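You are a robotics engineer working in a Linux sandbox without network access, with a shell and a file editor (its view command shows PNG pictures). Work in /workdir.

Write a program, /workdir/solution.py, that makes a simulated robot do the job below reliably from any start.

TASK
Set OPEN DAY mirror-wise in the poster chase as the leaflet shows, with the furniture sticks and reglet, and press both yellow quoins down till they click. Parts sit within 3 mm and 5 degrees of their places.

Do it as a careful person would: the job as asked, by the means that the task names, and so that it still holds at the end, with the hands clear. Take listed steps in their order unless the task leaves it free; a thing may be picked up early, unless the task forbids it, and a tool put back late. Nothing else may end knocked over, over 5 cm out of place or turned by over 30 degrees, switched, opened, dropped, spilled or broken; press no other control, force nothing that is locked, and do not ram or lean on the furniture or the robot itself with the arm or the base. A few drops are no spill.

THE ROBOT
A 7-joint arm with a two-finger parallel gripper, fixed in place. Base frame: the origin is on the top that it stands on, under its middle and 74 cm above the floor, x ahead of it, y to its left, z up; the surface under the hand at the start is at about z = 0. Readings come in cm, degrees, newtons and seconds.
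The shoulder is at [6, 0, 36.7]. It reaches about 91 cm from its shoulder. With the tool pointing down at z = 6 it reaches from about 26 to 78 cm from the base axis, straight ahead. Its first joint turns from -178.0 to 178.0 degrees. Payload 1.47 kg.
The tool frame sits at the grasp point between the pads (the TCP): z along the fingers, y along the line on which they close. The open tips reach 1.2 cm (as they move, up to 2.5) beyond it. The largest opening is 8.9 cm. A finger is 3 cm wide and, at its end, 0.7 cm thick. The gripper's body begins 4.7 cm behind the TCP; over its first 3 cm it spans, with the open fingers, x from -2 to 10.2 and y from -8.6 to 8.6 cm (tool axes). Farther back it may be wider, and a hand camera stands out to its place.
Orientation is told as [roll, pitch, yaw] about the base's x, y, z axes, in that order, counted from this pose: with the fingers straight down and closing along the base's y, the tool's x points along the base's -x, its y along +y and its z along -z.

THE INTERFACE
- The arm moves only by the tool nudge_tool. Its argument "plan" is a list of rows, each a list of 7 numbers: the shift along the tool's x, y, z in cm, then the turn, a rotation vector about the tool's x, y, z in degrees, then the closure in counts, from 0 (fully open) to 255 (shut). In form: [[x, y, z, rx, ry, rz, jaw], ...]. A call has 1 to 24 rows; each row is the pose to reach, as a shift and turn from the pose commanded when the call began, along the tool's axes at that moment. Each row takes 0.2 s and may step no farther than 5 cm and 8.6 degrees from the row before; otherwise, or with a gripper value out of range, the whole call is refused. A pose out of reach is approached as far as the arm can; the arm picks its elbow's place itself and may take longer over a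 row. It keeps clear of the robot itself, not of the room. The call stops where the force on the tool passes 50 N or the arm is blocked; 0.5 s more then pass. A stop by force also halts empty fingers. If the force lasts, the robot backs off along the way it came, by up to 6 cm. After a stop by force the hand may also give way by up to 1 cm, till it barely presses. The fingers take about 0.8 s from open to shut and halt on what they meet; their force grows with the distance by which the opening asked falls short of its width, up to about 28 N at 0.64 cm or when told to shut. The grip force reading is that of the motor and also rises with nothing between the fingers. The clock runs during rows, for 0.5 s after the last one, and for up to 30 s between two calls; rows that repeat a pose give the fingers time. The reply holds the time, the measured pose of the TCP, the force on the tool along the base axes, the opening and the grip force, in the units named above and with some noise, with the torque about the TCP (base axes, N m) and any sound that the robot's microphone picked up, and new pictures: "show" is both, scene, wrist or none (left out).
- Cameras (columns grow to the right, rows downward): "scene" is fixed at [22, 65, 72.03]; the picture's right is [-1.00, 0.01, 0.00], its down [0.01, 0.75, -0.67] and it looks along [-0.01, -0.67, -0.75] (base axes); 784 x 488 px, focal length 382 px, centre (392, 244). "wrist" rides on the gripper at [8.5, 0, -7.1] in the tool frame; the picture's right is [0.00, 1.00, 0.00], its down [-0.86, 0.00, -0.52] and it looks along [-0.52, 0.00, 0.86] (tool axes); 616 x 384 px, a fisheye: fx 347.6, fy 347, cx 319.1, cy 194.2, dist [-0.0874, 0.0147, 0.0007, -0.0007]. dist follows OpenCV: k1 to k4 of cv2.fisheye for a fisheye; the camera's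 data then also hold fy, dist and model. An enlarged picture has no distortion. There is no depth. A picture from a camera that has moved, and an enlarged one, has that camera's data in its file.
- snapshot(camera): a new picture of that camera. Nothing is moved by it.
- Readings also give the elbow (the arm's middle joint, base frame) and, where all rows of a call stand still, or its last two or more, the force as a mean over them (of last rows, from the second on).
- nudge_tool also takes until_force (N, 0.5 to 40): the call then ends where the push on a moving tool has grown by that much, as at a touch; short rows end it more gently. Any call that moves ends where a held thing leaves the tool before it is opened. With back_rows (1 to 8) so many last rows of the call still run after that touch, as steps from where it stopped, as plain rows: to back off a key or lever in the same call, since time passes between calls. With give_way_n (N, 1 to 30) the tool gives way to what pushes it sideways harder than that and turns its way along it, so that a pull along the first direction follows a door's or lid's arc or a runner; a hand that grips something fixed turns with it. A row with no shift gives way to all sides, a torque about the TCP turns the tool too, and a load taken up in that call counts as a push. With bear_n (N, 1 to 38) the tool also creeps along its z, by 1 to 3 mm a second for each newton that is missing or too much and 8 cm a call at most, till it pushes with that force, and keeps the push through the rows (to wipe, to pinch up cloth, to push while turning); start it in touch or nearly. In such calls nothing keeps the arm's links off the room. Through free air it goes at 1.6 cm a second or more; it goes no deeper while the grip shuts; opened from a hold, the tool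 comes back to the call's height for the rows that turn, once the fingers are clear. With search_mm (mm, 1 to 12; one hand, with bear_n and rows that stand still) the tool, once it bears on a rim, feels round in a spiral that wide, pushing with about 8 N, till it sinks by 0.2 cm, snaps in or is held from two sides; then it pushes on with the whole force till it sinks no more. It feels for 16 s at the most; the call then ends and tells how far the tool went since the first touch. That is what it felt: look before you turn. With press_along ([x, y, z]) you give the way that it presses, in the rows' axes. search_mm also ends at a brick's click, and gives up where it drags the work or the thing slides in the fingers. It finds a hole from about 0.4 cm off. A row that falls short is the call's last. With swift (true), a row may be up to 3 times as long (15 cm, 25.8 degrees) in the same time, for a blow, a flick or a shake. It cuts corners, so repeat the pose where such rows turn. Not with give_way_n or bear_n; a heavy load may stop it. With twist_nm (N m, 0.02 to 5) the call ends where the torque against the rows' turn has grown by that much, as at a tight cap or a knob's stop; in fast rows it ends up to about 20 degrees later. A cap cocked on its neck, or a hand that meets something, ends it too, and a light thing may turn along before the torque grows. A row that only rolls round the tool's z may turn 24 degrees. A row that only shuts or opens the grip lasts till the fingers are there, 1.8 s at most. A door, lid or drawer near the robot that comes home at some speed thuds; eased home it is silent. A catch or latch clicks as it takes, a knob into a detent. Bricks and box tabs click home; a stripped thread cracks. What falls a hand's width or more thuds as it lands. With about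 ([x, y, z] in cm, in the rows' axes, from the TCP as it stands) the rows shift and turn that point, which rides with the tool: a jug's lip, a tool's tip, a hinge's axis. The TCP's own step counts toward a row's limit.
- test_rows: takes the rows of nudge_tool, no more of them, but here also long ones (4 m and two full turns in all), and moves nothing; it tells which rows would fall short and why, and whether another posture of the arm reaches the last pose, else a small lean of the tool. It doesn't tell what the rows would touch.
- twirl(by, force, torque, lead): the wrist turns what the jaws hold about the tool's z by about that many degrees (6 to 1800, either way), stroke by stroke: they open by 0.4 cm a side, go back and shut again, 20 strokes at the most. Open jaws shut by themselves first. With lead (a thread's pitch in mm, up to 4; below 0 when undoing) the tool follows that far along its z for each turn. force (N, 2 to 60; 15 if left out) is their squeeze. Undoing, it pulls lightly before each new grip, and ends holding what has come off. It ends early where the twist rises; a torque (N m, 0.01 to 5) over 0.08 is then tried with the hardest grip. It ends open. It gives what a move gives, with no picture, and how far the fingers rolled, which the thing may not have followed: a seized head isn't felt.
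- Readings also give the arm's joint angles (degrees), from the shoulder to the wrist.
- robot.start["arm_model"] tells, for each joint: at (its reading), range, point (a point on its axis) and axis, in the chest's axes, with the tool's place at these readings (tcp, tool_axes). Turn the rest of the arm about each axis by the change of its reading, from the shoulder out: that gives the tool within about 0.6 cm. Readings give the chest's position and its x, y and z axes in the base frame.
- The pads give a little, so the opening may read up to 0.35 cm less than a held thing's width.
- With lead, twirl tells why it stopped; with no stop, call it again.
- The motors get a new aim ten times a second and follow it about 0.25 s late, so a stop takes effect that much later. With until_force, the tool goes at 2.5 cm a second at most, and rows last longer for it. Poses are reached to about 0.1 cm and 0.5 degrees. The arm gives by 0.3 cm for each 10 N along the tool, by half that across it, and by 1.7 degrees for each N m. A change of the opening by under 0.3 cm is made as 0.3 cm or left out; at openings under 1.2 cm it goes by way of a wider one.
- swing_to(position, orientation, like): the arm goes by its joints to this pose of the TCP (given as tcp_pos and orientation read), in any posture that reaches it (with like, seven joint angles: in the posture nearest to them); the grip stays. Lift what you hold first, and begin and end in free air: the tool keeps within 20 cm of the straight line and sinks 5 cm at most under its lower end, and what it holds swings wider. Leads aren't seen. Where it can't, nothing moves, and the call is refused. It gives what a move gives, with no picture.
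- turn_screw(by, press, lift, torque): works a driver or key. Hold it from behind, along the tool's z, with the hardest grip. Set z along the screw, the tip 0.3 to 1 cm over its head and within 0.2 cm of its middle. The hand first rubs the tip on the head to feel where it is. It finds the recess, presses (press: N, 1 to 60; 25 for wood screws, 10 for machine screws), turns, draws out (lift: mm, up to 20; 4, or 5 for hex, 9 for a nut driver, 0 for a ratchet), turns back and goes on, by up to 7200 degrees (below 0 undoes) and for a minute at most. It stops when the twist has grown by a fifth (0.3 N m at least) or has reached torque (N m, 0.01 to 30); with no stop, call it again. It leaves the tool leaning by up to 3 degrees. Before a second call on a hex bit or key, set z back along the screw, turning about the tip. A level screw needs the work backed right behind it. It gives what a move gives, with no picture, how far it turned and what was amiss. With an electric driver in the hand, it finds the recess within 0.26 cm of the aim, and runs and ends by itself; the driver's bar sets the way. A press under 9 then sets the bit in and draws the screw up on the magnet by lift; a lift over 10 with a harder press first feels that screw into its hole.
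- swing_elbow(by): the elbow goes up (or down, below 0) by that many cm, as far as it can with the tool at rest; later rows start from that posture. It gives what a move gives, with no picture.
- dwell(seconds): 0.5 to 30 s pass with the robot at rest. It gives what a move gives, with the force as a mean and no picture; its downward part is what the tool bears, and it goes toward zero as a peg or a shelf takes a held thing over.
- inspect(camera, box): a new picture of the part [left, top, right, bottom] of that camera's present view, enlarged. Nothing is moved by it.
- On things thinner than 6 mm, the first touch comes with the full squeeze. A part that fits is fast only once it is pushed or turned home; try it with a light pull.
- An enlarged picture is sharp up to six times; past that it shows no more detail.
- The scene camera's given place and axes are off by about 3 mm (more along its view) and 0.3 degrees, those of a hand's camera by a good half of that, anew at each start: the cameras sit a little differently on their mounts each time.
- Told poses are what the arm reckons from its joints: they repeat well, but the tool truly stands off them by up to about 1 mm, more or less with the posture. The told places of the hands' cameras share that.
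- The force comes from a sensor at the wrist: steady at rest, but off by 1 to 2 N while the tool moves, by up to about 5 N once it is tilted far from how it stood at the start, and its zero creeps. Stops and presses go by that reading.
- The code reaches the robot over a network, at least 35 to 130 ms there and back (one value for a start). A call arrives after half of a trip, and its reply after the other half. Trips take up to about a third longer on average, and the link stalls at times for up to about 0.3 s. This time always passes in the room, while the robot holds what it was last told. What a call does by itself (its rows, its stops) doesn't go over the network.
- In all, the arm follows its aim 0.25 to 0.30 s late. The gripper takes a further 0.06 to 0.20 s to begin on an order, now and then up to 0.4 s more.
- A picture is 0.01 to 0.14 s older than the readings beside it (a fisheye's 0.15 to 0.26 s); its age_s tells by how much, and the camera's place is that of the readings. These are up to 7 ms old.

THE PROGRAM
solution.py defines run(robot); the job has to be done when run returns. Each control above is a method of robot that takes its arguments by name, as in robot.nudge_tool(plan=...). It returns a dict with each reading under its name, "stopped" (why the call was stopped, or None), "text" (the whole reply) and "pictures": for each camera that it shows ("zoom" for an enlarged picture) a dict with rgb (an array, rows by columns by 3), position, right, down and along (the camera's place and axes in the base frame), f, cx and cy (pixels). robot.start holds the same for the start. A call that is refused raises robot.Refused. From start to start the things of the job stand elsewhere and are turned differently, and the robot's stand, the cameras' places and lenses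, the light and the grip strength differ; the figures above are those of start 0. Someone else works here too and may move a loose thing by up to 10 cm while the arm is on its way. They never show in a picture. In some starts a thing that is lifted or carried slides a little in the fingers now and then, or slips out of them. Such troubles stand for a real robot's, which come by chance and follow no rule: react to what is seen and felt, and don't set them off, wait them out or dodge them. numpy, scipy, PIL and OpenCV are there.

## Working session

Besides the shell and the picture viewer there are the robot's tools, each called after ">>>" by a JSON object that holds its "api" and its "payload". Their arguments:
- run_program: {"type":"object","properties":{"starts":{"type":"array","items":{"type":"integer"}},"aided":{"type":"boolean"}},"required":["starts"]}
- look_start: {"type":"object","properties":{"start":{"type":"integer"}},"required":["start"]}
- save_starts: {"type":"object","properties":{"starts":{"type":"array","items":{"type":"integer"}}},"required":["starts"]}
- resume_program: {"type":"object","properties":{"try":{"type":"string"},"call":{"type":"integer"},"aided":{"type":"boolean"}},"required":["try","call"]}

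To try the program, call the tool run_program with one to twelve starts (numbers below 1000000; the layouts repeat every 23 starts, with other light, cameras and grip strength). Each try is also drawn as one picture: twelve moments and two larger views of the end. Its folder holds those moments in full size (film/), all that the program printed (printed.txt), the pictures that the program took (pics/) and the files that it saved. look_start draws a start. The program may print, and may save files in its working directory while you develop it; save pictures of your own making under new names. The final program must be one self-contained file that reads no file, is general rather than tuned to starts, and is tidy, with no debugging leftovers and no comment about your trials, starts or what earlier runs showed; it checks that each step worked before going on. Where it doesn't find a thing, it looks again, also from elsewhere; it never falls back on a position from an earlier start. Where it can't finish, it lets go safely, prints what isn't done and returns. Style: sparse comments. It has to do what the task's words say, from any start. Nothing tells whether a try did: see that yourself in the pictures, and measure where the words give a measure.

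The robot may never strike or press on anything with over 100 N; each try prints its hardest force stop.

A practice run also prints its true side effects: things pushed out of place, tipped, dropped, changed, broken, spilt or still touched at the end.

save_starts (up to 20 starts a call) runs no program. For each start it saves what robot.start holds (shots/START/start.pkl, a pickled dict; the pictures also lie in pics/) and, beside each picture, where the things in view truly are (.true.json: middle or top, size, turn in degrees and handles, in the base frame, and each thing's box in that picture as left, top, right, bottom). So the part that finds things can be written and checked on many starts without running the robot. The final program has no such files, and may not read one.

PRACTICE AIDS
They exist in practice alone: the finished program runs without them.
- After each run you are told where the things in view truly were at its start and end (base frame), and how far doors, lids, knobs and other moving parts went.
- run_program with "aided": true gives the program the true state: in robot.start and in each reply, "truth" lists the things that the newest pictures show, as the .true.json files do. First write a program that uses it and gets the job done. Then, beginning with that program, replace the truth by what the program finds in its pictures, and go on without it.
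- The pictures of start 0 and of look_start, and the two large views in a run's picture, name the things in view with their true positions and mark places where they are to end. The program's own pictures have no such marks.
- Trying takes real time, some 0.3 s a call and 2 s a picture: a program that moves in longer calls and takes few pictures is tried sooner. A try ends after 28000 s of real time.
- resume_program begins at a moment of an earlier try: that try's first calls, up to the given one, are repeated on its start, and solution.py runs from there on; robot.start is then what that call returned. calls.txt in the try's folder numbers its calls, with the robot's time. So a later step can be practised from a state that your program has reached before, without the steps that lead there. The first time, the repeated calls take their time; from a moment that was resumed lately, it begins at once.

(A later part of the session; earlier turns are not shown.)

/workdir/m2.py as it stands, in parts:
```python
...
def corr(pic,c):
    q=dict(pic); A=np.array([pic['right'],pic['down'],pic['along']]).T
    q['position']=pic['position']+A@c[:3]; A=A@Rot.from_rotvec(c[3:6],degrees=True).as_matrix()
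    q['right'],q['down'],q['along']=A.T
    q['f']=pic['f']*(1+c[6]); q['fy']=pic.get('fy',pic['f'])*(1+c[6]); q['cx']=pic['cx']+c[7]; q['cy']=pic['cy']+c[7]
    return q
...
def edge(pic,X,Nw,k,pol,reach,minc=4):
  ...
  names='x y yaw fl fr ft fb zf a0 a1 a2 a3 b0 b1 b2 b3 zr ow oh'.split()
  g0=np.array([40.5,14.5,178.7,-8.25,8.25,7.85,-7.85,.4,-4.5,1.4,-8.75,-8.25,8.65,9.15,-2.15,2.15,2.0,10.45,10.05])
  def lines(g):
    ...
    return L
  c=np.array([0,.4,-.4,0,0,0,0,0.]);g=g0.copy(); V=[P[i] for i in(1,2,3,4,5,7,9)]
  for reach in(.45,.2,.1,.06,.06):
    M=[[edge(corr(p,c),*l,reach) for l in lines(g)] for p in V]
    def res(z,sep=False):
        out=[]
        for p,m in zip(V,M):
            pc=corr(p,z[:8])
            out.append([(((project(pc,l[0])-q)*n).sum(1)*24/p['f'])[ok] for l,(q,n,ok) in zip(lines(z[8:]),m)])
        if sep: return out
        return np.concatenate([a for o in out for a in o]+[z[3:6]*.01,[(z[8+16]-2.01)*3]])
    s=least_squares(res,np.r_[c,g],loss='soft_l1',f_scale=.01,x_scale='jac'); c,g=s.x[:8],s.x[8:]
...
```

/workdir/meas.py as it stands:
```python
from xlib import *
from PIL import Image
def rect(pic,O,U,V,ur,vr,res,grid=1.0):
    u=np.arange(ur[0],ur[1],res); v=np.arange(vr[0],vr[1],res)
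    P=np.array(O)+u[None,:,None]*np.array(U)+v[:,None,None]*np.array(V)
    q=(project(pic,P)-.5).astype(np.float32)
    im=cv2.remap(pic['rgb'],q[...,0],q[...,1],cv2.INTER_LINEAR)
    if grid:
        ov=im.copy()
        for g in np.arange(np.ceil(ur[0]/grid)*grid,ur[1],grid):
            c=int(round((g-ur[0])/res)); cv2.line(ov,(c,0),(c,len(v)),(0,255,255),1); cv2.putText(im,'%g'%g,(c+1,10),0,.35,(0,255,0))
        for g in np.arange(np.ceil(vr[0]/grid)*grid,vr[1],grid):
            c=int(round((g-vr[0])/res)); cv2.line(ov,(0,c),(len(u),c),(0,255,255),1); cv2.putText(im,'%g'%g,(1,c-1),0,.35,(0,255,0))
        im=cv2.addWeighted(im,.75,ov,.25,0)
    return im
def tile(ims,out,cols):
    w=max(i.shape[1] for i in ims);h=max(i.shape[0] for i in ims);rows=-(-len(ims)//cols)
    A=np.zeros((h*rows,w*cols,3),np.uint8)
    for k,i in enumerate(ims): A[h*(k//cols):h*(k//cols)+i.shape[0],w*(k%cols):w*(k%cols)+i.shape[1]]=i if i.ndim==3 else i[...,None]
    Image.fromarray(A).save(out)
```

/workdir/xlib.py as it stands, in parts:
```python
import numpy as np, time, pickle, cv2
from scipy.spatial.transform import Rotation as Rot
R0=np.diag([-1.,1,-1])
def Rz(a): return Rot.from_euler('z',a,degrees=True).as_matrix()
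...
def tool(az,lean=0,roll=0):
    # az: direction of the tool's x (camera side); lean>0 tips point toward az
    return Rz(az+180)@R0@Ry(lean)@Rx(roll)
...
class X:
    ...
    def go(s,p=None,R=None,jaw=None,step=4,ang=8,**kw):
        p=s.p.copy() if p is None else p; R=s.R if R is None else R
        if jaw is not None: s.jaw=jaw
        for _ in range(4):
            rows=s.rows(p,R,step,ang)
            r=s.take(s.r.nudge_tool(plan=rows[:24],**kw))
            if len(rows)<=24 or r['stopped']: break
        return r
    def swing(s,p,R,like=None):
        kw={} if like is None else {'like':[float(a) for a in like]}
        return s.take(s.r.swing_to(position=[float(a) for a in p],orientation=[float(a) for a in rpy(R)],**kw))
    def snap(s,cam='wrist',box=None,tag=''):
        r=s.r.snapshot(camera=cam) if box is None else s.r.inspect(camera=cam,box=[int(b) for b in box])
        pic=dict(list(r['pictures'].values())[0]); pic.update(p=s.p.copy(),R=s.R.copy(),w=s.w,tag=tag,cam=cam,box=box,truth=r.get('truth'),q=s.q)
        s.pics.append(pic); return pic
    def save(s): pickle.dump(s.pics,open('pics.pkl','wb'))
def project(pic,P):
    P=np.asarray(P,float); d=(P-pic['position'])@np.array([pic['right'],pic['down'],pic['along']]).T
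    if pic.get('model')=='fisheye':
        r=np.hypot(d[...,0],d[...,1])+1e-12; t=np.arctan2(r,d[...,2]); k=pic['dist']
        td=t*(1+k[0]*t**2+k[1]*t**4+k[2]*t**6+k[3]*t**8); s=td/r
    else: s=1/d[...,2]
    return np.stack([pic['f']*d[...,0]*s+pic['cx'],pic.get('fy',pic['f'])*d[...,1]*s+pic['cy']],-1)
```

```bash
cd /workdir
python3 - <<'E'
s=open('m2.py').read()
s=s.replace("V=[P[i] for i in(1,2,3,4,5,7,9)]","V=[P[i] for i in(1,2,3,4,5,7,9)]+[p for p in pickle.load(open('runs/008_start7/pics.pkl','rb')) if p['tag']=='chase']")
s=s.replace("[(z[8+16]-2.01)*3]","[(z[8+16]-2.01)*.03]").replace("40.5,14.5,178.7","40.49,14.46,179.4").replace("c=np.array([0,.4,-.4,0,0,0,0,0.])","c=np.array([-.15,.2,-.4,-.35,0,-.75,0,0.])").replace("(.45,.2,.1,.06,.06)","(.2,.1,.06)")
open('m2.py','w').write("import numpy as np\nnp.set_printoptions(suppress=True,linewidth=150)\n"+s)
E
python3 m2.py;  python3 -c "
from meas import *
P=pickle.load(open('runs/008_start7/pics.pkl','rb'))
tile([cv2.resize(p['rgb'],None,fx=.55,fy=.55,interpolation=cv2.INTER_AREA) for p in P if p['tag']=='tip']+[cv2.resize(P[i]['rgb'],None,fx=.55,fy=.55,interpolation=cv2.INTER_AREA) for i in (3,9,13)],'my/a.png',4)"
```

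```text
0.2 [-0.113  0.299 -0.301 -0.071 -0.108  0.088 -0.004 -0.077] 0.01027609553466059
0.1 [-0.108  0.296 -0.29  -0.076 -0.117  0.117 -0.004 -0.067] 0.010444039635114649
0.06 [-0.108  0.296 -0.29  -0.076 -0.117  0.117 -0.004 -0.067] 0.010444952699594983
{'x': 40.507, 'y': 14.483, 'yaw': 178.535, 'fl': -8.269, 'fr': 8.267, 'ft': 7.871, 'fb': -7.87, 'zf': 0.445, 'a0': -4.406, 'a1': 1.427, 'a2': -8.732, 'a3': -8.209, 'b0': 8.608, 'b1': 9.134, 'b2': -2.122, 'b3': 2.116, 'zr': 2.055, 'ow': 10.468, 'oh': 10.081}
[9, -15, -8, 1, 14, -19, -10, 13, 15, -11, -2, 4, 6, -18, -3, 7]
[10, '-', -13, '-', 19, '-', -12, 20, '-', '-', '-', '-', 12, '-', -3, '-']
[-6, '-', '-', 3, '-', '-', '-', '-', '-', '-', '-', '-', -4, '-', '-', 15]
['-', 1, -12, '-', '-', -2, '-', '-', 1, 8, 1, '-', '-', 4, -1, '-']
['-', 3, '-', 13, '-', '-', '-', '-', 2, 7, '-', 16, '-', 6, '-', 27]
[1, 9, 70, 4, -11, 17, 19, -9, -9, 13, -3, 7, 6, 13, 23, 28]
[13, -12, 23, 44, 25, -24, 17, -19, 8, -6, 31, -32, 9, -8, 41, -13]
['-', 7, 3, -5, -16, -3, -2, -5, -17, -11, 11, -9, '-', 8, -2, -28]
['-', 11, 15, -11, -19, 6, 6, -9, -8, 0, 10, -16, -30, 1, 23, -6]
[-18, 8, '-', 0, -14, 14, 1, 2, -9, 7, 7, -15, -12, 8, 0, -6]
[7, -8, 11, -4, 5, -10, 3, -3, 5, -6, 6, -12, -1, -36, -8, -16]
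[5, '-', -31, 6, -3, -5, -27, 30, 5, 1, -17, 11, 12, -14, -27, 27]
[-8, -6, '-', -14, 5, -6, 9, -5, 5, -12, 15, -30, '-', 14, 3, -41]
['-', 11, -26, -17, '-', 39, '-', '-', -3, 2, -15, 9, '-', 23, 3, 16]
[-22, 16, 9, '-', -25, 13, 0, -7, -24, 22, -8, 3, -31, 27, 10, 2]
[-6, -3, 4, -10, -4, -6, -2, -2, -5, 0, 4, -5, -31, -7, -3, -26]
[18, -27, -19, 12, 26, -35, -23, 21, 25, -26, -10, 7, 9, -43, -24, 2]
```

View /workdir/my/a.png

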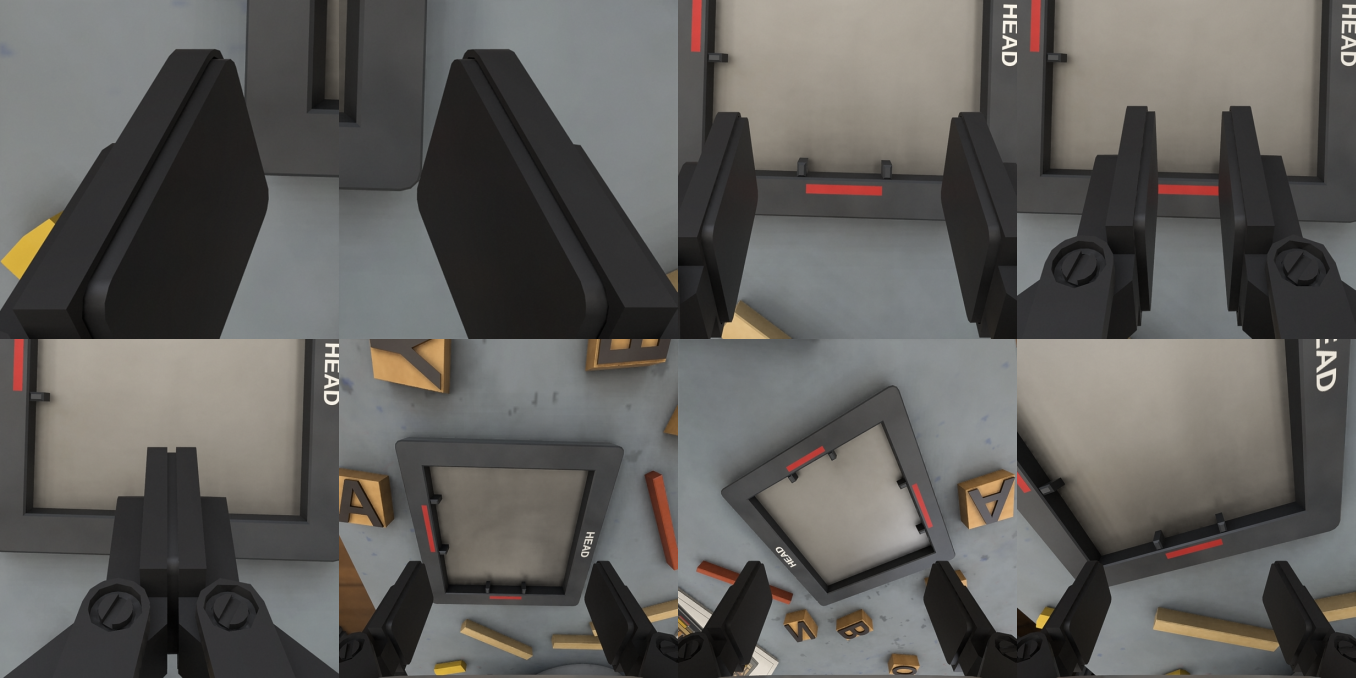

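```bash
cd /workdir
cat xlib.py - > solution.py <<'E'
def run(robot):
    x=X(robot)
    x.go([x.p[0],x.p[1],42],jaw=250)
    a0=np.degrees(np.arctan2(x.p[1],x.p[0]-6))
    at=lambda az,r:[6+r*np.cos(np.radians(az)),r*np.sin(np.radians(az)),40]
    x.swing(at(a0,40),tool(a0,15),[a0,-20,0,130,0,55,0])
    s=1 if a0<0 else -1
    for az,r,lean in [(a*s,36,12) for a in(-70,-35,0,35,70)]+[(a*s,44,50) for a in(55,28,0,-28,-55)]:
        n=int(abs(az-a0)//36)
        for k in range(n): a=a0+(az-a0)*(k+1)/(n+1); x.go(at(a,r),tool(a,lean))
        a0=az
        r=x.go(at(az,r),tool(az,lean)); x.snap(tag='survey')
        if r['stopped']: print(r['stopped'])
    print(x.q)
    x.save()
E
```

```text
(no output)
```

>>> {"api": "run_program", "payload": {"starts": [2,5,13,17,18,20]}}

```text
start 2: the program ran to its end; ended at 28 s after 23 calls; force stops 0; side effects: none; picture: runs/009_start2/film.png
truly, at the start (base frame, cm): poster chase middle [39.4, -19.8, 1.0], turned 135.0 degrees; letter o block middle [56.4, -26.2, 1.2], turned -19.0 degrees; letter p block middle [56.0, -47.8, 1.2], turned 62.0 degrees; letter e block middle [74.5, -42.3, 1.2], turned 54.0 degrees; letter n block middle [52.8, -9.5, 1.2], turned -3.0 degrees; letter d block middle [23.9, -30.0, 1.2], turned -56.0 degrees; letter a block middle [42.8, -56.6, 1.2], turned -55.0 degrees; letter y block middle [41.1, -43.6, 1.2], turned -21.0 degrees; short furniture stick middle [20.0, 10.8, 0.8], turned -167.0 degrees; short furniture stick middle [25.0, -2.1, 0.8], turned 22.0 degrees; thin reglet middle [11.6, -18.2, 0.8], turned 118.0 degrees; long furniture stick middle [19.0, -11.6, 0.8], turned 129.0 degrees; long quoin middle [34.0, 6.3, 0.6], turned -169.0 degrees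; short quoin middle [42.7, -4.1, 0.6], turned -146.0 degrees; letter b block middle [45.2, -36.8, 1.2], turned 139.0 degrees
truly, at the end (base frame, cm): poster chase middle [39.4, -19.8, 1.0], turned 135.0 degrees; letter o block middle [56.4, -26.2, 1.2], turned -19.0 degrees; letter p block middle [56.0, -47.8, 1.2], turned 62.0 degrees; letter e block middle [74.5, -42.3, 1.2], turned 54.0 degrees; letter n block middle [52.8, -9.5, 1.2], turned -3.0 degrees; letter d block middle [23.9, -30.0, 1.2], turned -56.0 degrees; letter a block middle [42.8, -56.6, 1.2], turned -55.0 degrees; letter y block middle [41.1, -43.6, 1.2], turned -21.0 degrees; short furniture stick middle [20.0, 10.8, 0.8], turned -167.0 degrees; short furniture stick middle [25.0, -2.1, 0.8], turned 22.0 degrees; thin reglet middle [11.6, -18.2, 0.8], turned 118.0 degrees; long furniture stick middle [19.0, -11.6, 0.8], turned 129.0 degrees; long quoin middle [34.0, 6.3, 0.6], turned -169.0 degrees; short quoin middle [42.7, -4.1, 0.6], turned -146.0 degrees; leaflet middle [11.8, -40.6, 13.3], turned 140.0 degrees; letter b block middle [45.2, -36.8, 1.2], turned 139.0 degrees
[-60.6, -33.9, 9.3, 159.1, 20.8, 5.0, -15.4]

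start 5: the program ran to its end; ended at 26 s after 23 calls; force stops 0; side effects: none; picture: runs/009_start5/film.png
truly, at the start (base frame, cm): poster chase middle [49.9, 5.5, 1.0], turned 0.0 degrees; letter o block middle [36.5, 24.2, 1.2], turned 142.0 degrees; letter p block middle [24.0, -2.3, 1.2], turned -94.0 degrees; letter e block middle [60.1, -10.3, 1.2], turned -96.0 degrees; letter n block middle [67.0, -1.4, 1.2], turned -69.0 degrees; letter d block middle [20.7, 21.9, 1.2], turned 149.0 degrees; letter a block middle [32.8, -5.1, 1.2], turned 42.0 degrees; letter y block middle [44.6, 27.0, 1.2], turned 30.0 degrees; short furniture stick middle [83.5, -10.7, 0.8], turned 164.0 degrees; short furniture stick middle [56.1, 21.4, 0.8], turned -156.0 degrees; thin reglet middle [68.9, 24.6, 0.8], turned 59.0 degrees; long furniture stick middle [71.0, 13.0, 0.8], turned 12.0 degrees; long quoin middle [69.5, -8.2, 0.6], turned -148.0 degrees; short quoin middle [83.5, 2.2, 0.6], turned -69.0 degrees; letter b block middle [32.0, 14.1, 1.2], turned 4.0 degrees; letter v block middle [15.6, -3.5, 1.2], turned 2.0 degrees
truly, at the end (base frame, cm): poster chase middle [49.9, 5.5, 1.0], turned 0.0 degrees; letter o block middle [36.5, 24.2, 1.2], turned 142.0 degrees; letter p block middle [24.0, -2.3, 1.2], turned -94.0 degrees; letter e block middle [60.1, -10.3, 1.2], turned -96.0 degrees; letter n block middle [67.0, -1.4, 1.2], turned -69.0 degrees; letter d block middle [20.7, 21.9, 1.2], turned 149.0 degrees; letter a block middle [32.8, -5.1, 1.2], turned 42.0 degrees; letter y block middle [44.6, 27.0, 1.2], turned 30.0 degrees; short furniture stick middle [83.5, -10.7, 0.8], turned 164.0 degrees; short furniture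 stick middle [56.1, 21.4, 0.8], turned -156.0 degrees; thin reglet middle [68.9, 24.6, 0.8], turned 59.0 degrees; long furniture stick middle [71.0, 13.0, 0.8], turned 12.0 degrees; long quoin middle [69.5, -8.2, 0.6], turned -148.0 degrees; short quoin middle [83.5, 2.2, 0.6], turned -69.0 degrees
[-60.5, -34.2, 9.5, 159.6, 21.7, 4.4, -16.3]

start 13: the program ran to its end; ended at 25 s after 22 calls; force stops 0; side effects: none; picture: runs/009_start13/film.png
truly, at the start (base frame, cm): poster chase middle [34.2, -32.2, 1.0], turned 137.0 degrees; letter o block middle [55.5, -65.2, 1.2], turned 85.0 degrees; letter p block middle [49.6, -49.6, 1.2], turned -36.0 degrees; letter e block middle [36.6, -63.2, 1.2], turned 168.0 degrees; letter n block middle [44.8, -56.2, 1.2], turned 11.0 degrees; letter d block middle [54.9, -37.2, 1.2], turned 90.0 degrees; letter a block middle [31.8, -10.6, 1.2], turned 146.0 degrees; letter y block middle [27.8, -56.4, 1.2], turned 75.0 degrees; short furniture stick middle [19.5, -10.7, 0.8], turned 164.0 degrees; short furniture stick middle [2.4, -24.5, 0.8], turned 33.0 degrees; thin reglet middle [18.0, 2.5, 0.8], turned -35.0 degrees; long furniture stick middle [14.8, -42.6, 0.8], turned -46.0 degrees; long quoin middle [26.9, -18.8, 0.6], turned -134.0 degrees; short quoin middle [16.5, -21.9, 0.6], turned -106.0 degrees; leaflet middle [5.4, -59.8, 13.3], turned 134.0 degrees; relief ink tin middle [-29.0, -30.4, 2.8], turned 120.0 degrees
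truly, at the end (base frame, cm): poster chase middle [34.2, -32.2, 1.0], turned 137.0 degrees; letter o block middle [55.5, -65.2, 1.2], turned 85.0 degrees; letter p block middle [49.6, -49.6, 1.2], turned -36.0 degrees; letter e block middle [36.6, -63.2, 1.2], turned 168.0 degrees; letter n block middle [44.8, -56.2, 1.2], turned 11.0 degrees; letter d block middle [54.9, -37.2, 1.2], turned 90.0 degrees; letter a block middle [31.8, -10.6, 1.2], turned 146.0 degrees; letter y block middle [27.8, -56.4, 1.2], turned 75.0 degrees; short furniture stick middle [19.5, -10.7, 0.8], turned 164.0 degrees; short furniture stick middle [2.4, -24.5, 0.8], turned 33.0 degrees; thin reglet middle [18.0, 2.5, 0.8], turned -35.0 degrees; long furniture stick middle [14.8, -42.6, 0.8], turned -46.0 degrees; long quoin middle [26.9, -18.8, 0.6], turned -134.0 degrees; short quoin middle [16.5, -21.9, 0.6], turned -106.0 degrees; letter b block middle [38.1, -51.0, 1.2], turned 139.0 degrees
[-63.1, -34.4, 13.0, 158.9, 28.9, 5.4, -21.5]

start 17: the program ran to its end; ended at 28 s after 23 calls; force stops 0; side effects: none; picture: runs/009_start17/film.png
truly, at the start (base frame, cm): poster chase middle [33.2, 31.8, 1.0], turned -135.0 degrees; letter o block middle [53.1, 53.1, 1.2], turned -108.0 degrees; letter p block middle [60.9, 44.3, 1.2], turned 156.0 degrees; letter e block middle [56.9, 64.7, 1.2], turned -60.0 degrees; letter n block middle [34.6, 57.1, 1.2], turned -60.0 degrees; letter d block middle [73.7, 39.3, 1.2], turned -173.0 degrees; letter a block middle [29.5, 49.4, 1.2], turned 59.0 degrees; letter y block middle [39.9, 52.2, 1.2], turned 144.0 degrees; short furniture stick middle [15.2, 31.6, 0.8], turned 132.0 degrees; short furniture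 stick middle [20.6, 40.2, 0.8], turned -140.0 degrees; thin reglet middle [16.8, 8.7, 0.8], turned -135.0 degrees; long furniture stick middle [44.3, 19.2, 0.8], turned -161.0 degrees; long quoin middle [30.0, 15.1, 0.6], turned -43.0 degrees; short quoin middle [7.4, 24.0, 0.6], turned -171.0 degrees; leaflet middle [59.3, 7.6, 13.3], turned -138.0 degrees; letter b block middle [51.0, 38.1, 1.2], turned -131.0 degrees
truly, at the end (base frame, cm): poster chase middle [33.2, 31.8, 1.0], turned -135.0 degrees; letter o block middle [53.1, 53.1, 1.2], turned -108.0 degrees; letter p block middle [60.9, 44.3, 1.2], turned 156.0 degrees; letter e block middle [56.9, 64.7, 1.2], turned -60.0 degrees; letter n block middle [34.6, 57.1, 1.2], turned -60.0 degrees; letter d block middle [73.7, 39.3, 1.2], turned -173.0 degrees; letter a block middle [29.5, 49.4, 1.2], turned 59.0 degrees; letter y block middle [39.9, 52.2, 1.2], turned 144.0 degrees; short furniture stick middle [15.2, 31.6, 0.8], turned 132.0 degrees; short furniture stick middle [20.6, 40.2, 0.8], turned -140.0 degrees; thin reglet middle [16.8, 8.7, 0.8], turned -135.0 degrees; long furniture stick middle [44.3, 19.2, 0.8], turned -161.0 degrees; long quoin middle [30.0, 15.1, 0.6], turned -43.0 degrees; short quoin middle [7.4, 24.0, 0.6], turned -171.0 degrees; letter b block middle [51.0, 38.1, 1.2], turned -131.0 degrees
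truly, parts that move: proof press carriage slides from 0 (shut) to 600 (open) mm: 0 at the start, 0 to 0 on the way, 0 at the end; proof press roller turns from 0 (shut) to 360 (open) degrees: 0 at the start, 0 to 0 on the way, 0 at the end; proof press bearing slides from 0 (shut) to 8 (open) mm: -0 at the start, -0 to -0 on the way, -0 at the end
[60.7, -34.1, -9.5, 159.5, -20.0, 4.5, 14.5]

start 18: the program ran to its end; ended at 28 s after 23 calls; force stops 0; side effects: none; picture: runs/009_start18/film.png
truly, at the start (base frame, cm): poster chase middle [46.9, 11.2, 1.0], turned 9.0 degrees; letter o block middle [64.3, -6.5, 1.2], turned 39.0 degrees; letter p block middle [69.4, 7.4, 1.2], turned 171.0 degrees; letter e block middle [88.1, -3.2, 1.2], turned 3.0 degrees; letter n block middle [47.0, -7.5, 1.2], turned -105.0 degrees; letter d block middle [72.1, 22.5, 1.2], turned -60.0 degrees; letter a block middle [63.3, 16.2, 1.2], turned -179.0 degrees; letter y block middle [75.8, 3.6, 1.2], turned 91.0 degrees; short furniture stick middle [25.3, 14.5, 0.8], turned 16.0 degrees; short furniture stick middle [20.7, 2.1, 0.8], turned 173.0 degrees; thin reglet middle [14.3, 23.3, 0.8], turned -4.0 degrees; long furniture stick middle [24.7, -3.3, 0.8], turned -170.0 degrees; long quoin middle [30.4, 25.4, 0.6], turned 150.0 degrees; short quoin middle [22.0, -9.0, 0.6], turned 69.0 degrees; leaflet middle [41.7, -24.6, 13.3], turned -177.0 degrees; letter b block middle [63.0, 0.9, 1.2], turned -176.0 degrees
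truly, at the end (base frame, cm): poster chase middle [46.9, 11.2, 1.0], turned 9.0 degrees; letter o block middle [64.3, -6.5, 1.2], turned 39.0 degrees; letter p block middle [69.4, 7.4, 1.2], turned 171.0 degrees; letter e block middle [88.1, -3.2, 1.2], turned 3.0 degrees; letter n block middle [47.0, -7.5, 1.2], turned -105.0 degrees; letter d block middle [72.1, 22.5, 1.2], turned -60.0 degrees; letter a block middle [63.3, 16.2, 1.2], turned -179.0 degrees; letter y block middle [75.8, 3.6, 1.2], turned 91.0 degrees; short furniture stick middle [25.3, 14.5, 0.8], turned 16.0 degrees; short furniture stick middle [20.7, 2.1, 0.8], turned 173.0 degrees; thin reglet middle [14.3, 23.3, 0.8], turned -4.0 degrees; long furniture stick middle [24.7, -3.3, 0.8], turned -170.0 degrees; long quoin middle [30.4, 25.4, 0.6], turned 150.0 degrees; short quoin middle [22.0, -9.0, 0.6], turned 69.0 degrees; leaflet middle [41.7, -24.6, 13.3], turned -177.0 degrees; proof press carriage middle [7.5, -60.0, 22.5], slid to 0.0 (shut 0.0, open 60.0)
truly, parts that move: proof press carriage slides from 0 (shut) to 600 (open) mm: 0 at the start, 0 to 0 on the way, 0 at the end; proof press roller turns from 0 (shut) to 360 (open) degrees: 0 at the start, 0 to 0 on the way, 0 at the end
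[-58.9, -34.2, 7.1, 159.9, 16.7, 4.2, -12.6]

start 20: the program ran to its end; ended at 28 s after 23 calls; force stops 0; side effects: none; picture: runs/009_start20/film.png
truly, at the start (base frame, cm): poster chase middle [47.2, 8.5, 1.0], turned 175.0 degrees; letter o block middle [84.7, -6.3, 1.2], turned 117.0 degrees; letter p block middle [57.1, -7.9, 1.2], turned 130.0 degrees; letter e block middle [89.0, 1.3, 1.2], turned -141.0 degrees; letter n block middle [73.4, 10.4, 1.2], turned 47.0 degrees; letter d block middle [71.2, -5.5, 1.2], turned -32.0 degrees; letter a block middle [67.0, 20.3, 1.2], turned -44.0 degrees; letter y block middle [49.4, -11.5, 1.2], turned -88.0 degrees; short furniture stick middle [16.6, 13.3, 0.8], turned 62.0 degrees; short furniture stick middle [27.6, 22.8, 0.8], turned -4.0 degrees; thin reglet middle [27.9, 12.3, 0.8], turned 121.0 degrees; long furniture stick middle [22.9, -5.9, 0.8], turned -70.0 degrees; long quoin middle [33.0, -6.5, 0.6], turned -146.0 degrees; short quoin middle [52.9, 23.3, 0.6], turned 127.0 degrees; letter b block middle [63.0, 0.9, 1.2], turned -176.0 degrees
truly, at the end (base frame, cm): poster chase middle [47.2, 8.5, 1.0], turned 175.0 degrees; letter o block middle [84.7, -6.3, 1.2], turned 117.0 degrees; letter p block middle [57.1, -7.9, 1.2], turned 130.0 degrees; letter e block middle [89.0, 1.3, 1.2], turned -141.0 degrees; letter n block middle [73.4, 10.4, 1.2], turned 47.0 degrees; letter d block middle [71.2, -5.5, 1.2], turned -32.0 degrees; letter a block middle [67.0, 20.3, 1.2], turned -44.0 degrees; letter y block middle [49.4, -11.5, 1.2], turned -88.0 degrees; short furniture stick middle [16.6, 13.3, 0.8], turned 62.0 degrees; short furniture stick middle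 [27.6, 22.8, 0.8], turned -4.0 degrees; thin reglet middle [27.9, 12.3, 0.8], turned 121.0 degrees; long furniture stick middle [22.9, -5.9, 0.8], turned -70.0 degrees; long quoin middle [33.0, -6.5, 0.6], turned -146.0 degrees; short quoin middle [52.9, 23.3, 0.6], turned 127.0 degrees
truly, parts that move: proof press carriage slides from 0 (shut) to 600 (open) mm: 0 at the start, 0 to 0 on the way, 0 at the end; proof press roller turns from 0 (shut) to 360 (open) degrees: 0 at the start, 0 to 0 on the way, 0 at the end
[61.4, -34.2, -10.8, 159.1, -24.5, 5.0, 18.3]
```

```bash
cd /workdir
python3 - <<'E'
from meas import *
import json
ims=[]
for s in(2,5,13,17,18,20):
    P=pickle.load(open(f'runs/009_start{s}/pics.pkl','rb'))
    g=np.stack(np.meshgrid(np.arange(-10,105,.3),np.arange(80,-80,-.3),[0.]),-1)[:,:,0]
    L=[]
    for p in P:
        q=(project(p,g)-.5).astype(np.float32); a=p['rgb'].astype(np.float32); a[215:,270:370]=np.nan; a[300:,150:490]=np.nan
        L.append(cv2.remap(a,q[...,0],q[...,1],1,borderValue=(np.nan,)*3))
    import warnings; warnings.simplefilter('ignore')
    ims.append(np.nan_to_num(np.nanmedian(L,0)).astype(np.uint8))
    T={t['name']:t for c in('scene','wrist') for t in json.load(open(f'shots/{s}/pics/000_{c}.true.json'))['things']}
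    def col(n,o):
        t=T[n]; X=np.array([*t['centre'][:2],0])+Rz(t['yaw'])@o; out=[]
        for p in P:
            q=project(p,X).astype(int)
            if 60<q[0]<556 and 10<q[1]<(210 if 260<q[0]<380 else 295): out.append(p['rgb'][q[1],q[0]])
        return np.median(out,0).astype(int).tolist() if out else None
    print(s,'finger',P[0]['rgb'][260:300,298:312].mean((0,1)).round(1),'rim',col('poster chase',[-9.3,0,2]),'floor',col('poster chase',[0,0,.4]),'table',col('poster chase',[-13,0,0]),'stick',col('long furniture stick',[0,0,1.6]),'Y',col('letter y block',[1.3,-1.4,2]),'glyph',col('letter y block',[0,0,2.3]),'reg',col('thin reglet',[0,0,1.2]),'q',col('long quoin',[0,0,1.3]))
tile(ims,'my/a.png',3)
E
```

```text
2 finger [35.4 36.1 36. ] rim [66, 68, 68] floor [99, 98, 90] table [102, 110, 111] stick [183, 159, 109] Y [138, 105, 62] glyph [60, 59, 55] reg [138, 73, 51] q [202, 170, 58]
5 finger [41.1 35.7 33.6] rim [94, 87, 87] floor [139, 126, 119] table [125, 124, 126] stick [219, 184, 144] Y [218, 158, 97] glyph [91, 73, 62] reg [105, 94, 93] q [247, 192, 76]
13 finger [33.5 33.8 37. ] rim [82, 84, 91] floor [124, 124, 126] table [124, 134, 145] stick [216, 193, 149] Y [171, 133, 89] glyph [62, 59, 49] reg None q [232, 196, 73]
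17 finger [34.2 34.1 37.3] rim [77, 79, 87] floor [129, 129, 134] table [119, 127, 139] stick [193, 170, 133] Y [165, 129, 91] glyph [67, 62, 62] reg None q [212, 177, 73]
18 finger [26.3 24.6 22.7] rim [71, 70, 68] floor [107, 103, 94] table [118, 120, 119] stick [182, 156, 114] Y [142, 106, 59] glyph [76, 62, 47] reg [138, 73, 54] q [214, 178, 62]
20 finger [36.4 33.4 29.4] rim [88, 84, 78] floor [160, 148, 129] table [118, 119, 112] stick [190, 160, 111] Y [225, 167, 95] glyph [93, 76, 60] reg [121, 89, 74] q [245, 194, 64]
```

View /workdir/my/a.png

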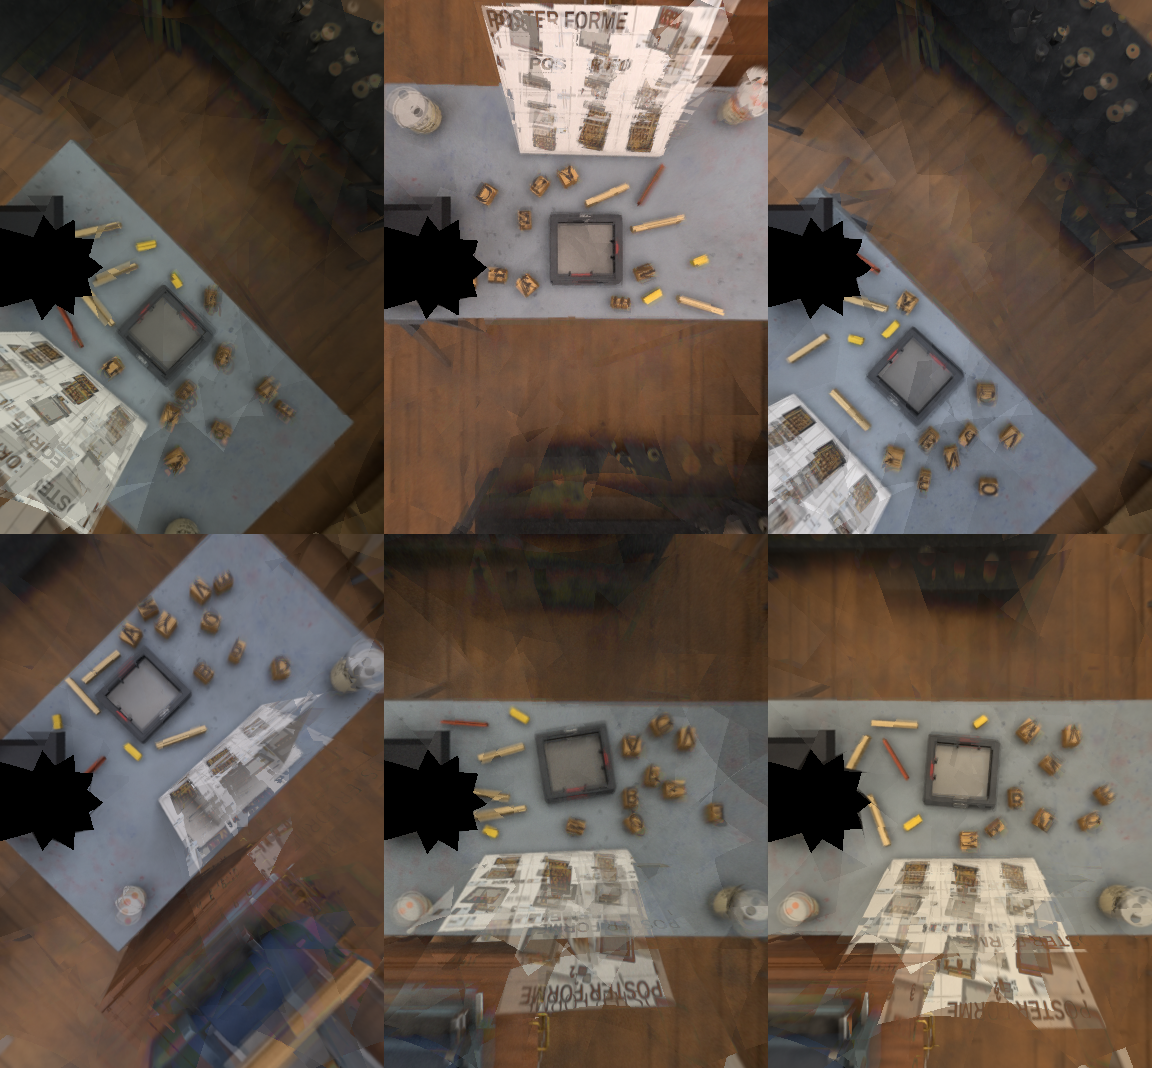

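```bash
cd /workdir; cat > glyphs.py <<'E'
from m2 import *
c=np.load('my/cal7.npy')
P=pickle.load(open('runs/006_start7/pics.pkl','rb'))
T=dict(o=(74,8.2,143,3.7),p=(84.5,22.7,172,3.2),e=(65.5,20.5,-28,2.9),n=(53.8,-2,80,3.6),d=(84.1,4.9,-141,4.2),a=(45.4,29.4,-99,4.7),y=(57.2,21.6,170,4.5),b=(58,5.9,-176,3.4),v=(74.4,23.5,-178,4.0))
out={}
for p in P:
    if p['tag'] not in T: continue
    p=corr(p,c); g=np.array([*T[p['tag']],5.1])
    def lines(g):
        x,y,yaw,w,h=g; s=np.linspace(.05,.95,20)[:,None]; u0,u1,v0,v1=-w/2,w/2,-h/2,h/2
        return [(np.c_[np.array(A)*(1-s)+np.array(B)*s,np.full(20,2.05)]@Rz(yaw).T+[x,y,0],Rz(yaw)@[*N,0],'w',-1) for A,B,N in(((u0,v0),(u0,v1),(-1,0)),((u1,v0),(u1,v1),(1,0)),((u0,v0),(u1,v0),(0,-1)),((u0,v1),(u1,v1),(0,1)))]
    for reach in(.25,.08,.05):
        M=[edge(p,*l,reach) for l in lines(g)]
        g=least_squares(lambda g:np.concatenate([((project(p,l[0])-q)*n).sum(1)[ok] for l,(q,n,ok) in zip(lines(g),M)]),g,loss='soft_l1',f_scale=.5).x
    R=Rz(g[2]); res=.005
    im=cv2.GaussianBlur(rect(p,[g[0],g[1],2.3],R[:,0],R[:,1],(-3,3),(-3,3),res,0).astype(np.float32),(0,0),2)
    w=(im[...,0]-im[...,2])/(im[...,0]+im[...,2])
    u=np.arange(-3,3,res); m=(w<.25)&(abs(u)[None]<g[3]/2-.07)&(abs(u)[:,None]<g[4]/2-.07)
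    cs,h=cv2.findContours(m.astype(np.uint8),cv2.RETR_CCOMP,cv2.CHAIN_APPROX_NONE)
    L=[]
    for k,cc in enumerate(cs):
        if cv2.contourArea(cc)<4000: continue
        a=cv2.approxPolyDP(cc,4.5,True)[:,0]*res-3
        area=np.sum(a[:,0]*np.roll(a[:,1],-1)-a[:,1]*np.roll(a[:,0],-1))
        if (area>0)!=(h[0,k,3]<0): a=a[::-1]
        b=[]
        for q in a:
            if b and np.linalg.norm(q-b[-1])<.12: b[-1]=(b[-1]+q)/2
            else: b.append(q)
        if np.linalg.norm(b[0]-b[-1])<.12: b[0]=(b[0]+b.pop())/2
        L.append(np.round(np.array(b)*100).astype(int))
    print(p['tag'],np.round(g,2),' | '.join(' '.join('%d,%d'%tuple(q) for q in l) for l in L))
E
python3 glyphs.py
```

```text
a [ 45.32  29.31 -99.31   4.74   5.09] -130,-237 -87,-117 -52,-115 85,-116 130,-236 220,-234 90,146 55,238 -56,236 -219,-235 | -64,-38 0,161 64,-38
y [ 57.18  21.51 169.81   4.53   5.11] 33,-239 46,-236 48,-42 206,233 114,238 0,42 -112,238 -208,238 -205,226 -50,-40 -46,-235
b [  57.95    5.9  -176.12    3.42    5.11] -66,-234 -38,-238 152,-237 156,224 153,238 -40,238 -68,230 -92,218 -108,205 -121,187 -130,166 -136,135 -136,110 -131,75 -123,55 -110,36 -96,22 -78,12 -96,6 -119,-8 -140,-32 -152,-60 -156,-116 -152,-150 -135,-186 -118,-206 -96,-222 | -59,82 -62,116 -56,140 -44,155 -29,162 -12,166 82,163 83,77 80,47 -14,46 -34,51 -48,62 | -80,-122 -82,-82 -73,-56 -57,-40 -44,-33 -23,-29 48,-29 82,-32 80,-165 -21,-166 -46,-161 -68,-146
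n [53.71 -2.17 79.58  3.62  5.09] 164,-235 164,235 77,236 -96,-124 -94,-72 -97,236 -163,236 -166,166 -162,-237 -72,-235 97,120 93,40 97,-236
e [ 65.44  20.49 -27.58   2.93   5.12] 130,-237 128,238 -119,238 -122,216 -120,163 64,159 62,44 -106,39 -106,-33 62,-37 63,-160 -129,-167 -130,-236 -114,-239
o [ 73.95   8.1  142.52   3.73   5.12] 18,-239 60,-229 84,-216 108,-196 133,-166 150,-129 163,-86 170,-40 171,25 166,70 155,118 138,158 116,190 88,214 56,230 17,239 -25,238 -60,229 -82,218 -115,191 -134,166 -154,123 -164,87 -172,31 -172,-21 -166,-75 -154,-118 -138,-156 -117,-186 -92,-209 -54,-230 -16,-239 | -15,-162 -35,-156 -54,-144 -72,-122 -84,-100 -94,-65 -100,-13 -96,54 -89,86 -77,113 -64,134 -46,150 -33,158 -11,163 29,159 48,149 65,134 76,118 90,87 100,20 96,-53 87,-90 79,-109 64,-132 48,-148 29,-158 10,-163
v [  74.36   23.4  -178.1     4.03    5.11] 38,-236 183,236 102,236 0,-152 -29,-29 -104,238 -134,240 -182,238 -41,-236
p [ 84.45  22.61 172.18   3.23   5.12] 144,-234 142,238 -27,240 -70,230 -96,215 -113,200 -132,171 -138,151 -146,112 -146,74 -140,29 -128,-1 -102,-38 -83,-53 -62,-63 -32,-70 70,-73 80,-238 | -61,37 -71,71 -69,116 -58,138 -38,156 -17,162 70,161 73,90 70,9 -21,8 -43,17
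d [ 34093.85 -42262.45   -141.28      0.38 108506.91] /workdir/glyphs.py:17: RuntimeWarning: invalid value encountered in divide
  w=(im[...,0]-im[...,2])/(im[...,0]+im[...,2])
```

```bash
cd /workdir; sed -i 's/d=(84.1,4.9,-141,4.2)/d=(84.0,4.8,-141,4.2)/; s/for reach in(.25,.08,.05)/for reach in(.3,.15,.08,.05)/; s/zip(lines(g),M)\]),g,/zip(lines(g),M)]+[(g-g0)*.01]),g,/; s/g=np.array(\[\*T\[p\[.tag.\]\],5.1\])/g=g0=np.array([*T[p["tag"]],5.1])/' glyphs.py; python3 glyphs.py | tail -1
python3 - <<'E'
from m2 import *
st=pickle.load(open('shots/0/start.pkl','rb')); p=st['pictures']['scene']
def hit(p,u,v,z):
    d=p['along']+p['right']*(u-p['cx'])/p['f']+p['down']*(v-p['cy'])/p['f']; return np.round(p['position']+d*(z-p['position'][2])/d[2],1)
print([hit(p,*q,10) for q in((421,176),(526,176),(572,285),(430,288))],hit(p,430,297,7))
print('leaf',[hit(p,*q,26.5) for q in((176,107),(357,98))],[hit(p,*q,0.1) for q in((204,231),(367,217))])
c=np.load('my/cal7.npy'); P=pickle.load(open('runs/006_start7/pics.pkl','rb'))
p=corr(P[9],c); R=Rz(169.81)
a=rect(p,np.array([57.18,21.51,0])-R[:,0]*2.25,R[:,1],[0,0,-1],(-3,3),(-3,.5),.015,.5)
p=corr(P[5],c); b=rect(p,[41,-13.75,0],[-1,0,0],-np.array([0,-np.sin(.4712),np.cos(.4712)]),(-24,24),(-33,3),.14,5)
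p=corr(P[23],c); d=rect(p,[0,0,0],[0,-1,0],[-1,0,0],(-25,25),(-30,5),.14,5)
P=pickle.load(open('runs/005_start7/pics.pkl','rb')); R=Rz(-42)
e=rect(corr(P[11],c),[26.5,30.9,1.3],R[:,1],R[:,0],(-2.5,2.5),(-1.7,1.7),.013,.5)
tile([a,b,d,e],'my/a.png',4)
E
```

```text
d [  84.14    4.63 -141.24    4.26    5.15] -38,-234 4,-241 196,-238 197,239 17,241 -39,233 -76,220 -111,201 -140,178 -166,143 -184,103 -194,64 -198,26 -194,-54 -184,-94 -160,-148 -146,-168 -118,-196 -90,-214 | -42,-144 -71,-116 -88,-88 -98,-59 -104,-20 -104,28 -92,84 -80,108 -67,124 -50,140 -23,154 25,164 104,161 106,131 103,-162 12,-164 -15,-158
[array([ 13.6, -13.9,  10. ]), array([-13.5, -13.6,  10. ]), array([-14.2,  20.9,  10. ]), array([14. , 21.3, 10. ])] [13.8 21.4  7. ]
leaf [array([ 71.8, -19.4,  26.5]), array([ 29.5, -23.2,  26.5])] [array([70.1, -4.4,  0.1]), array([27.9, -9.1,  0.1])]/workdir/glyphs.py:17: RuntimeWarning: invalid value encountered in divide
  w=(im[...,0]-im[...,2])/(im[...,0]+im[...,2])
```

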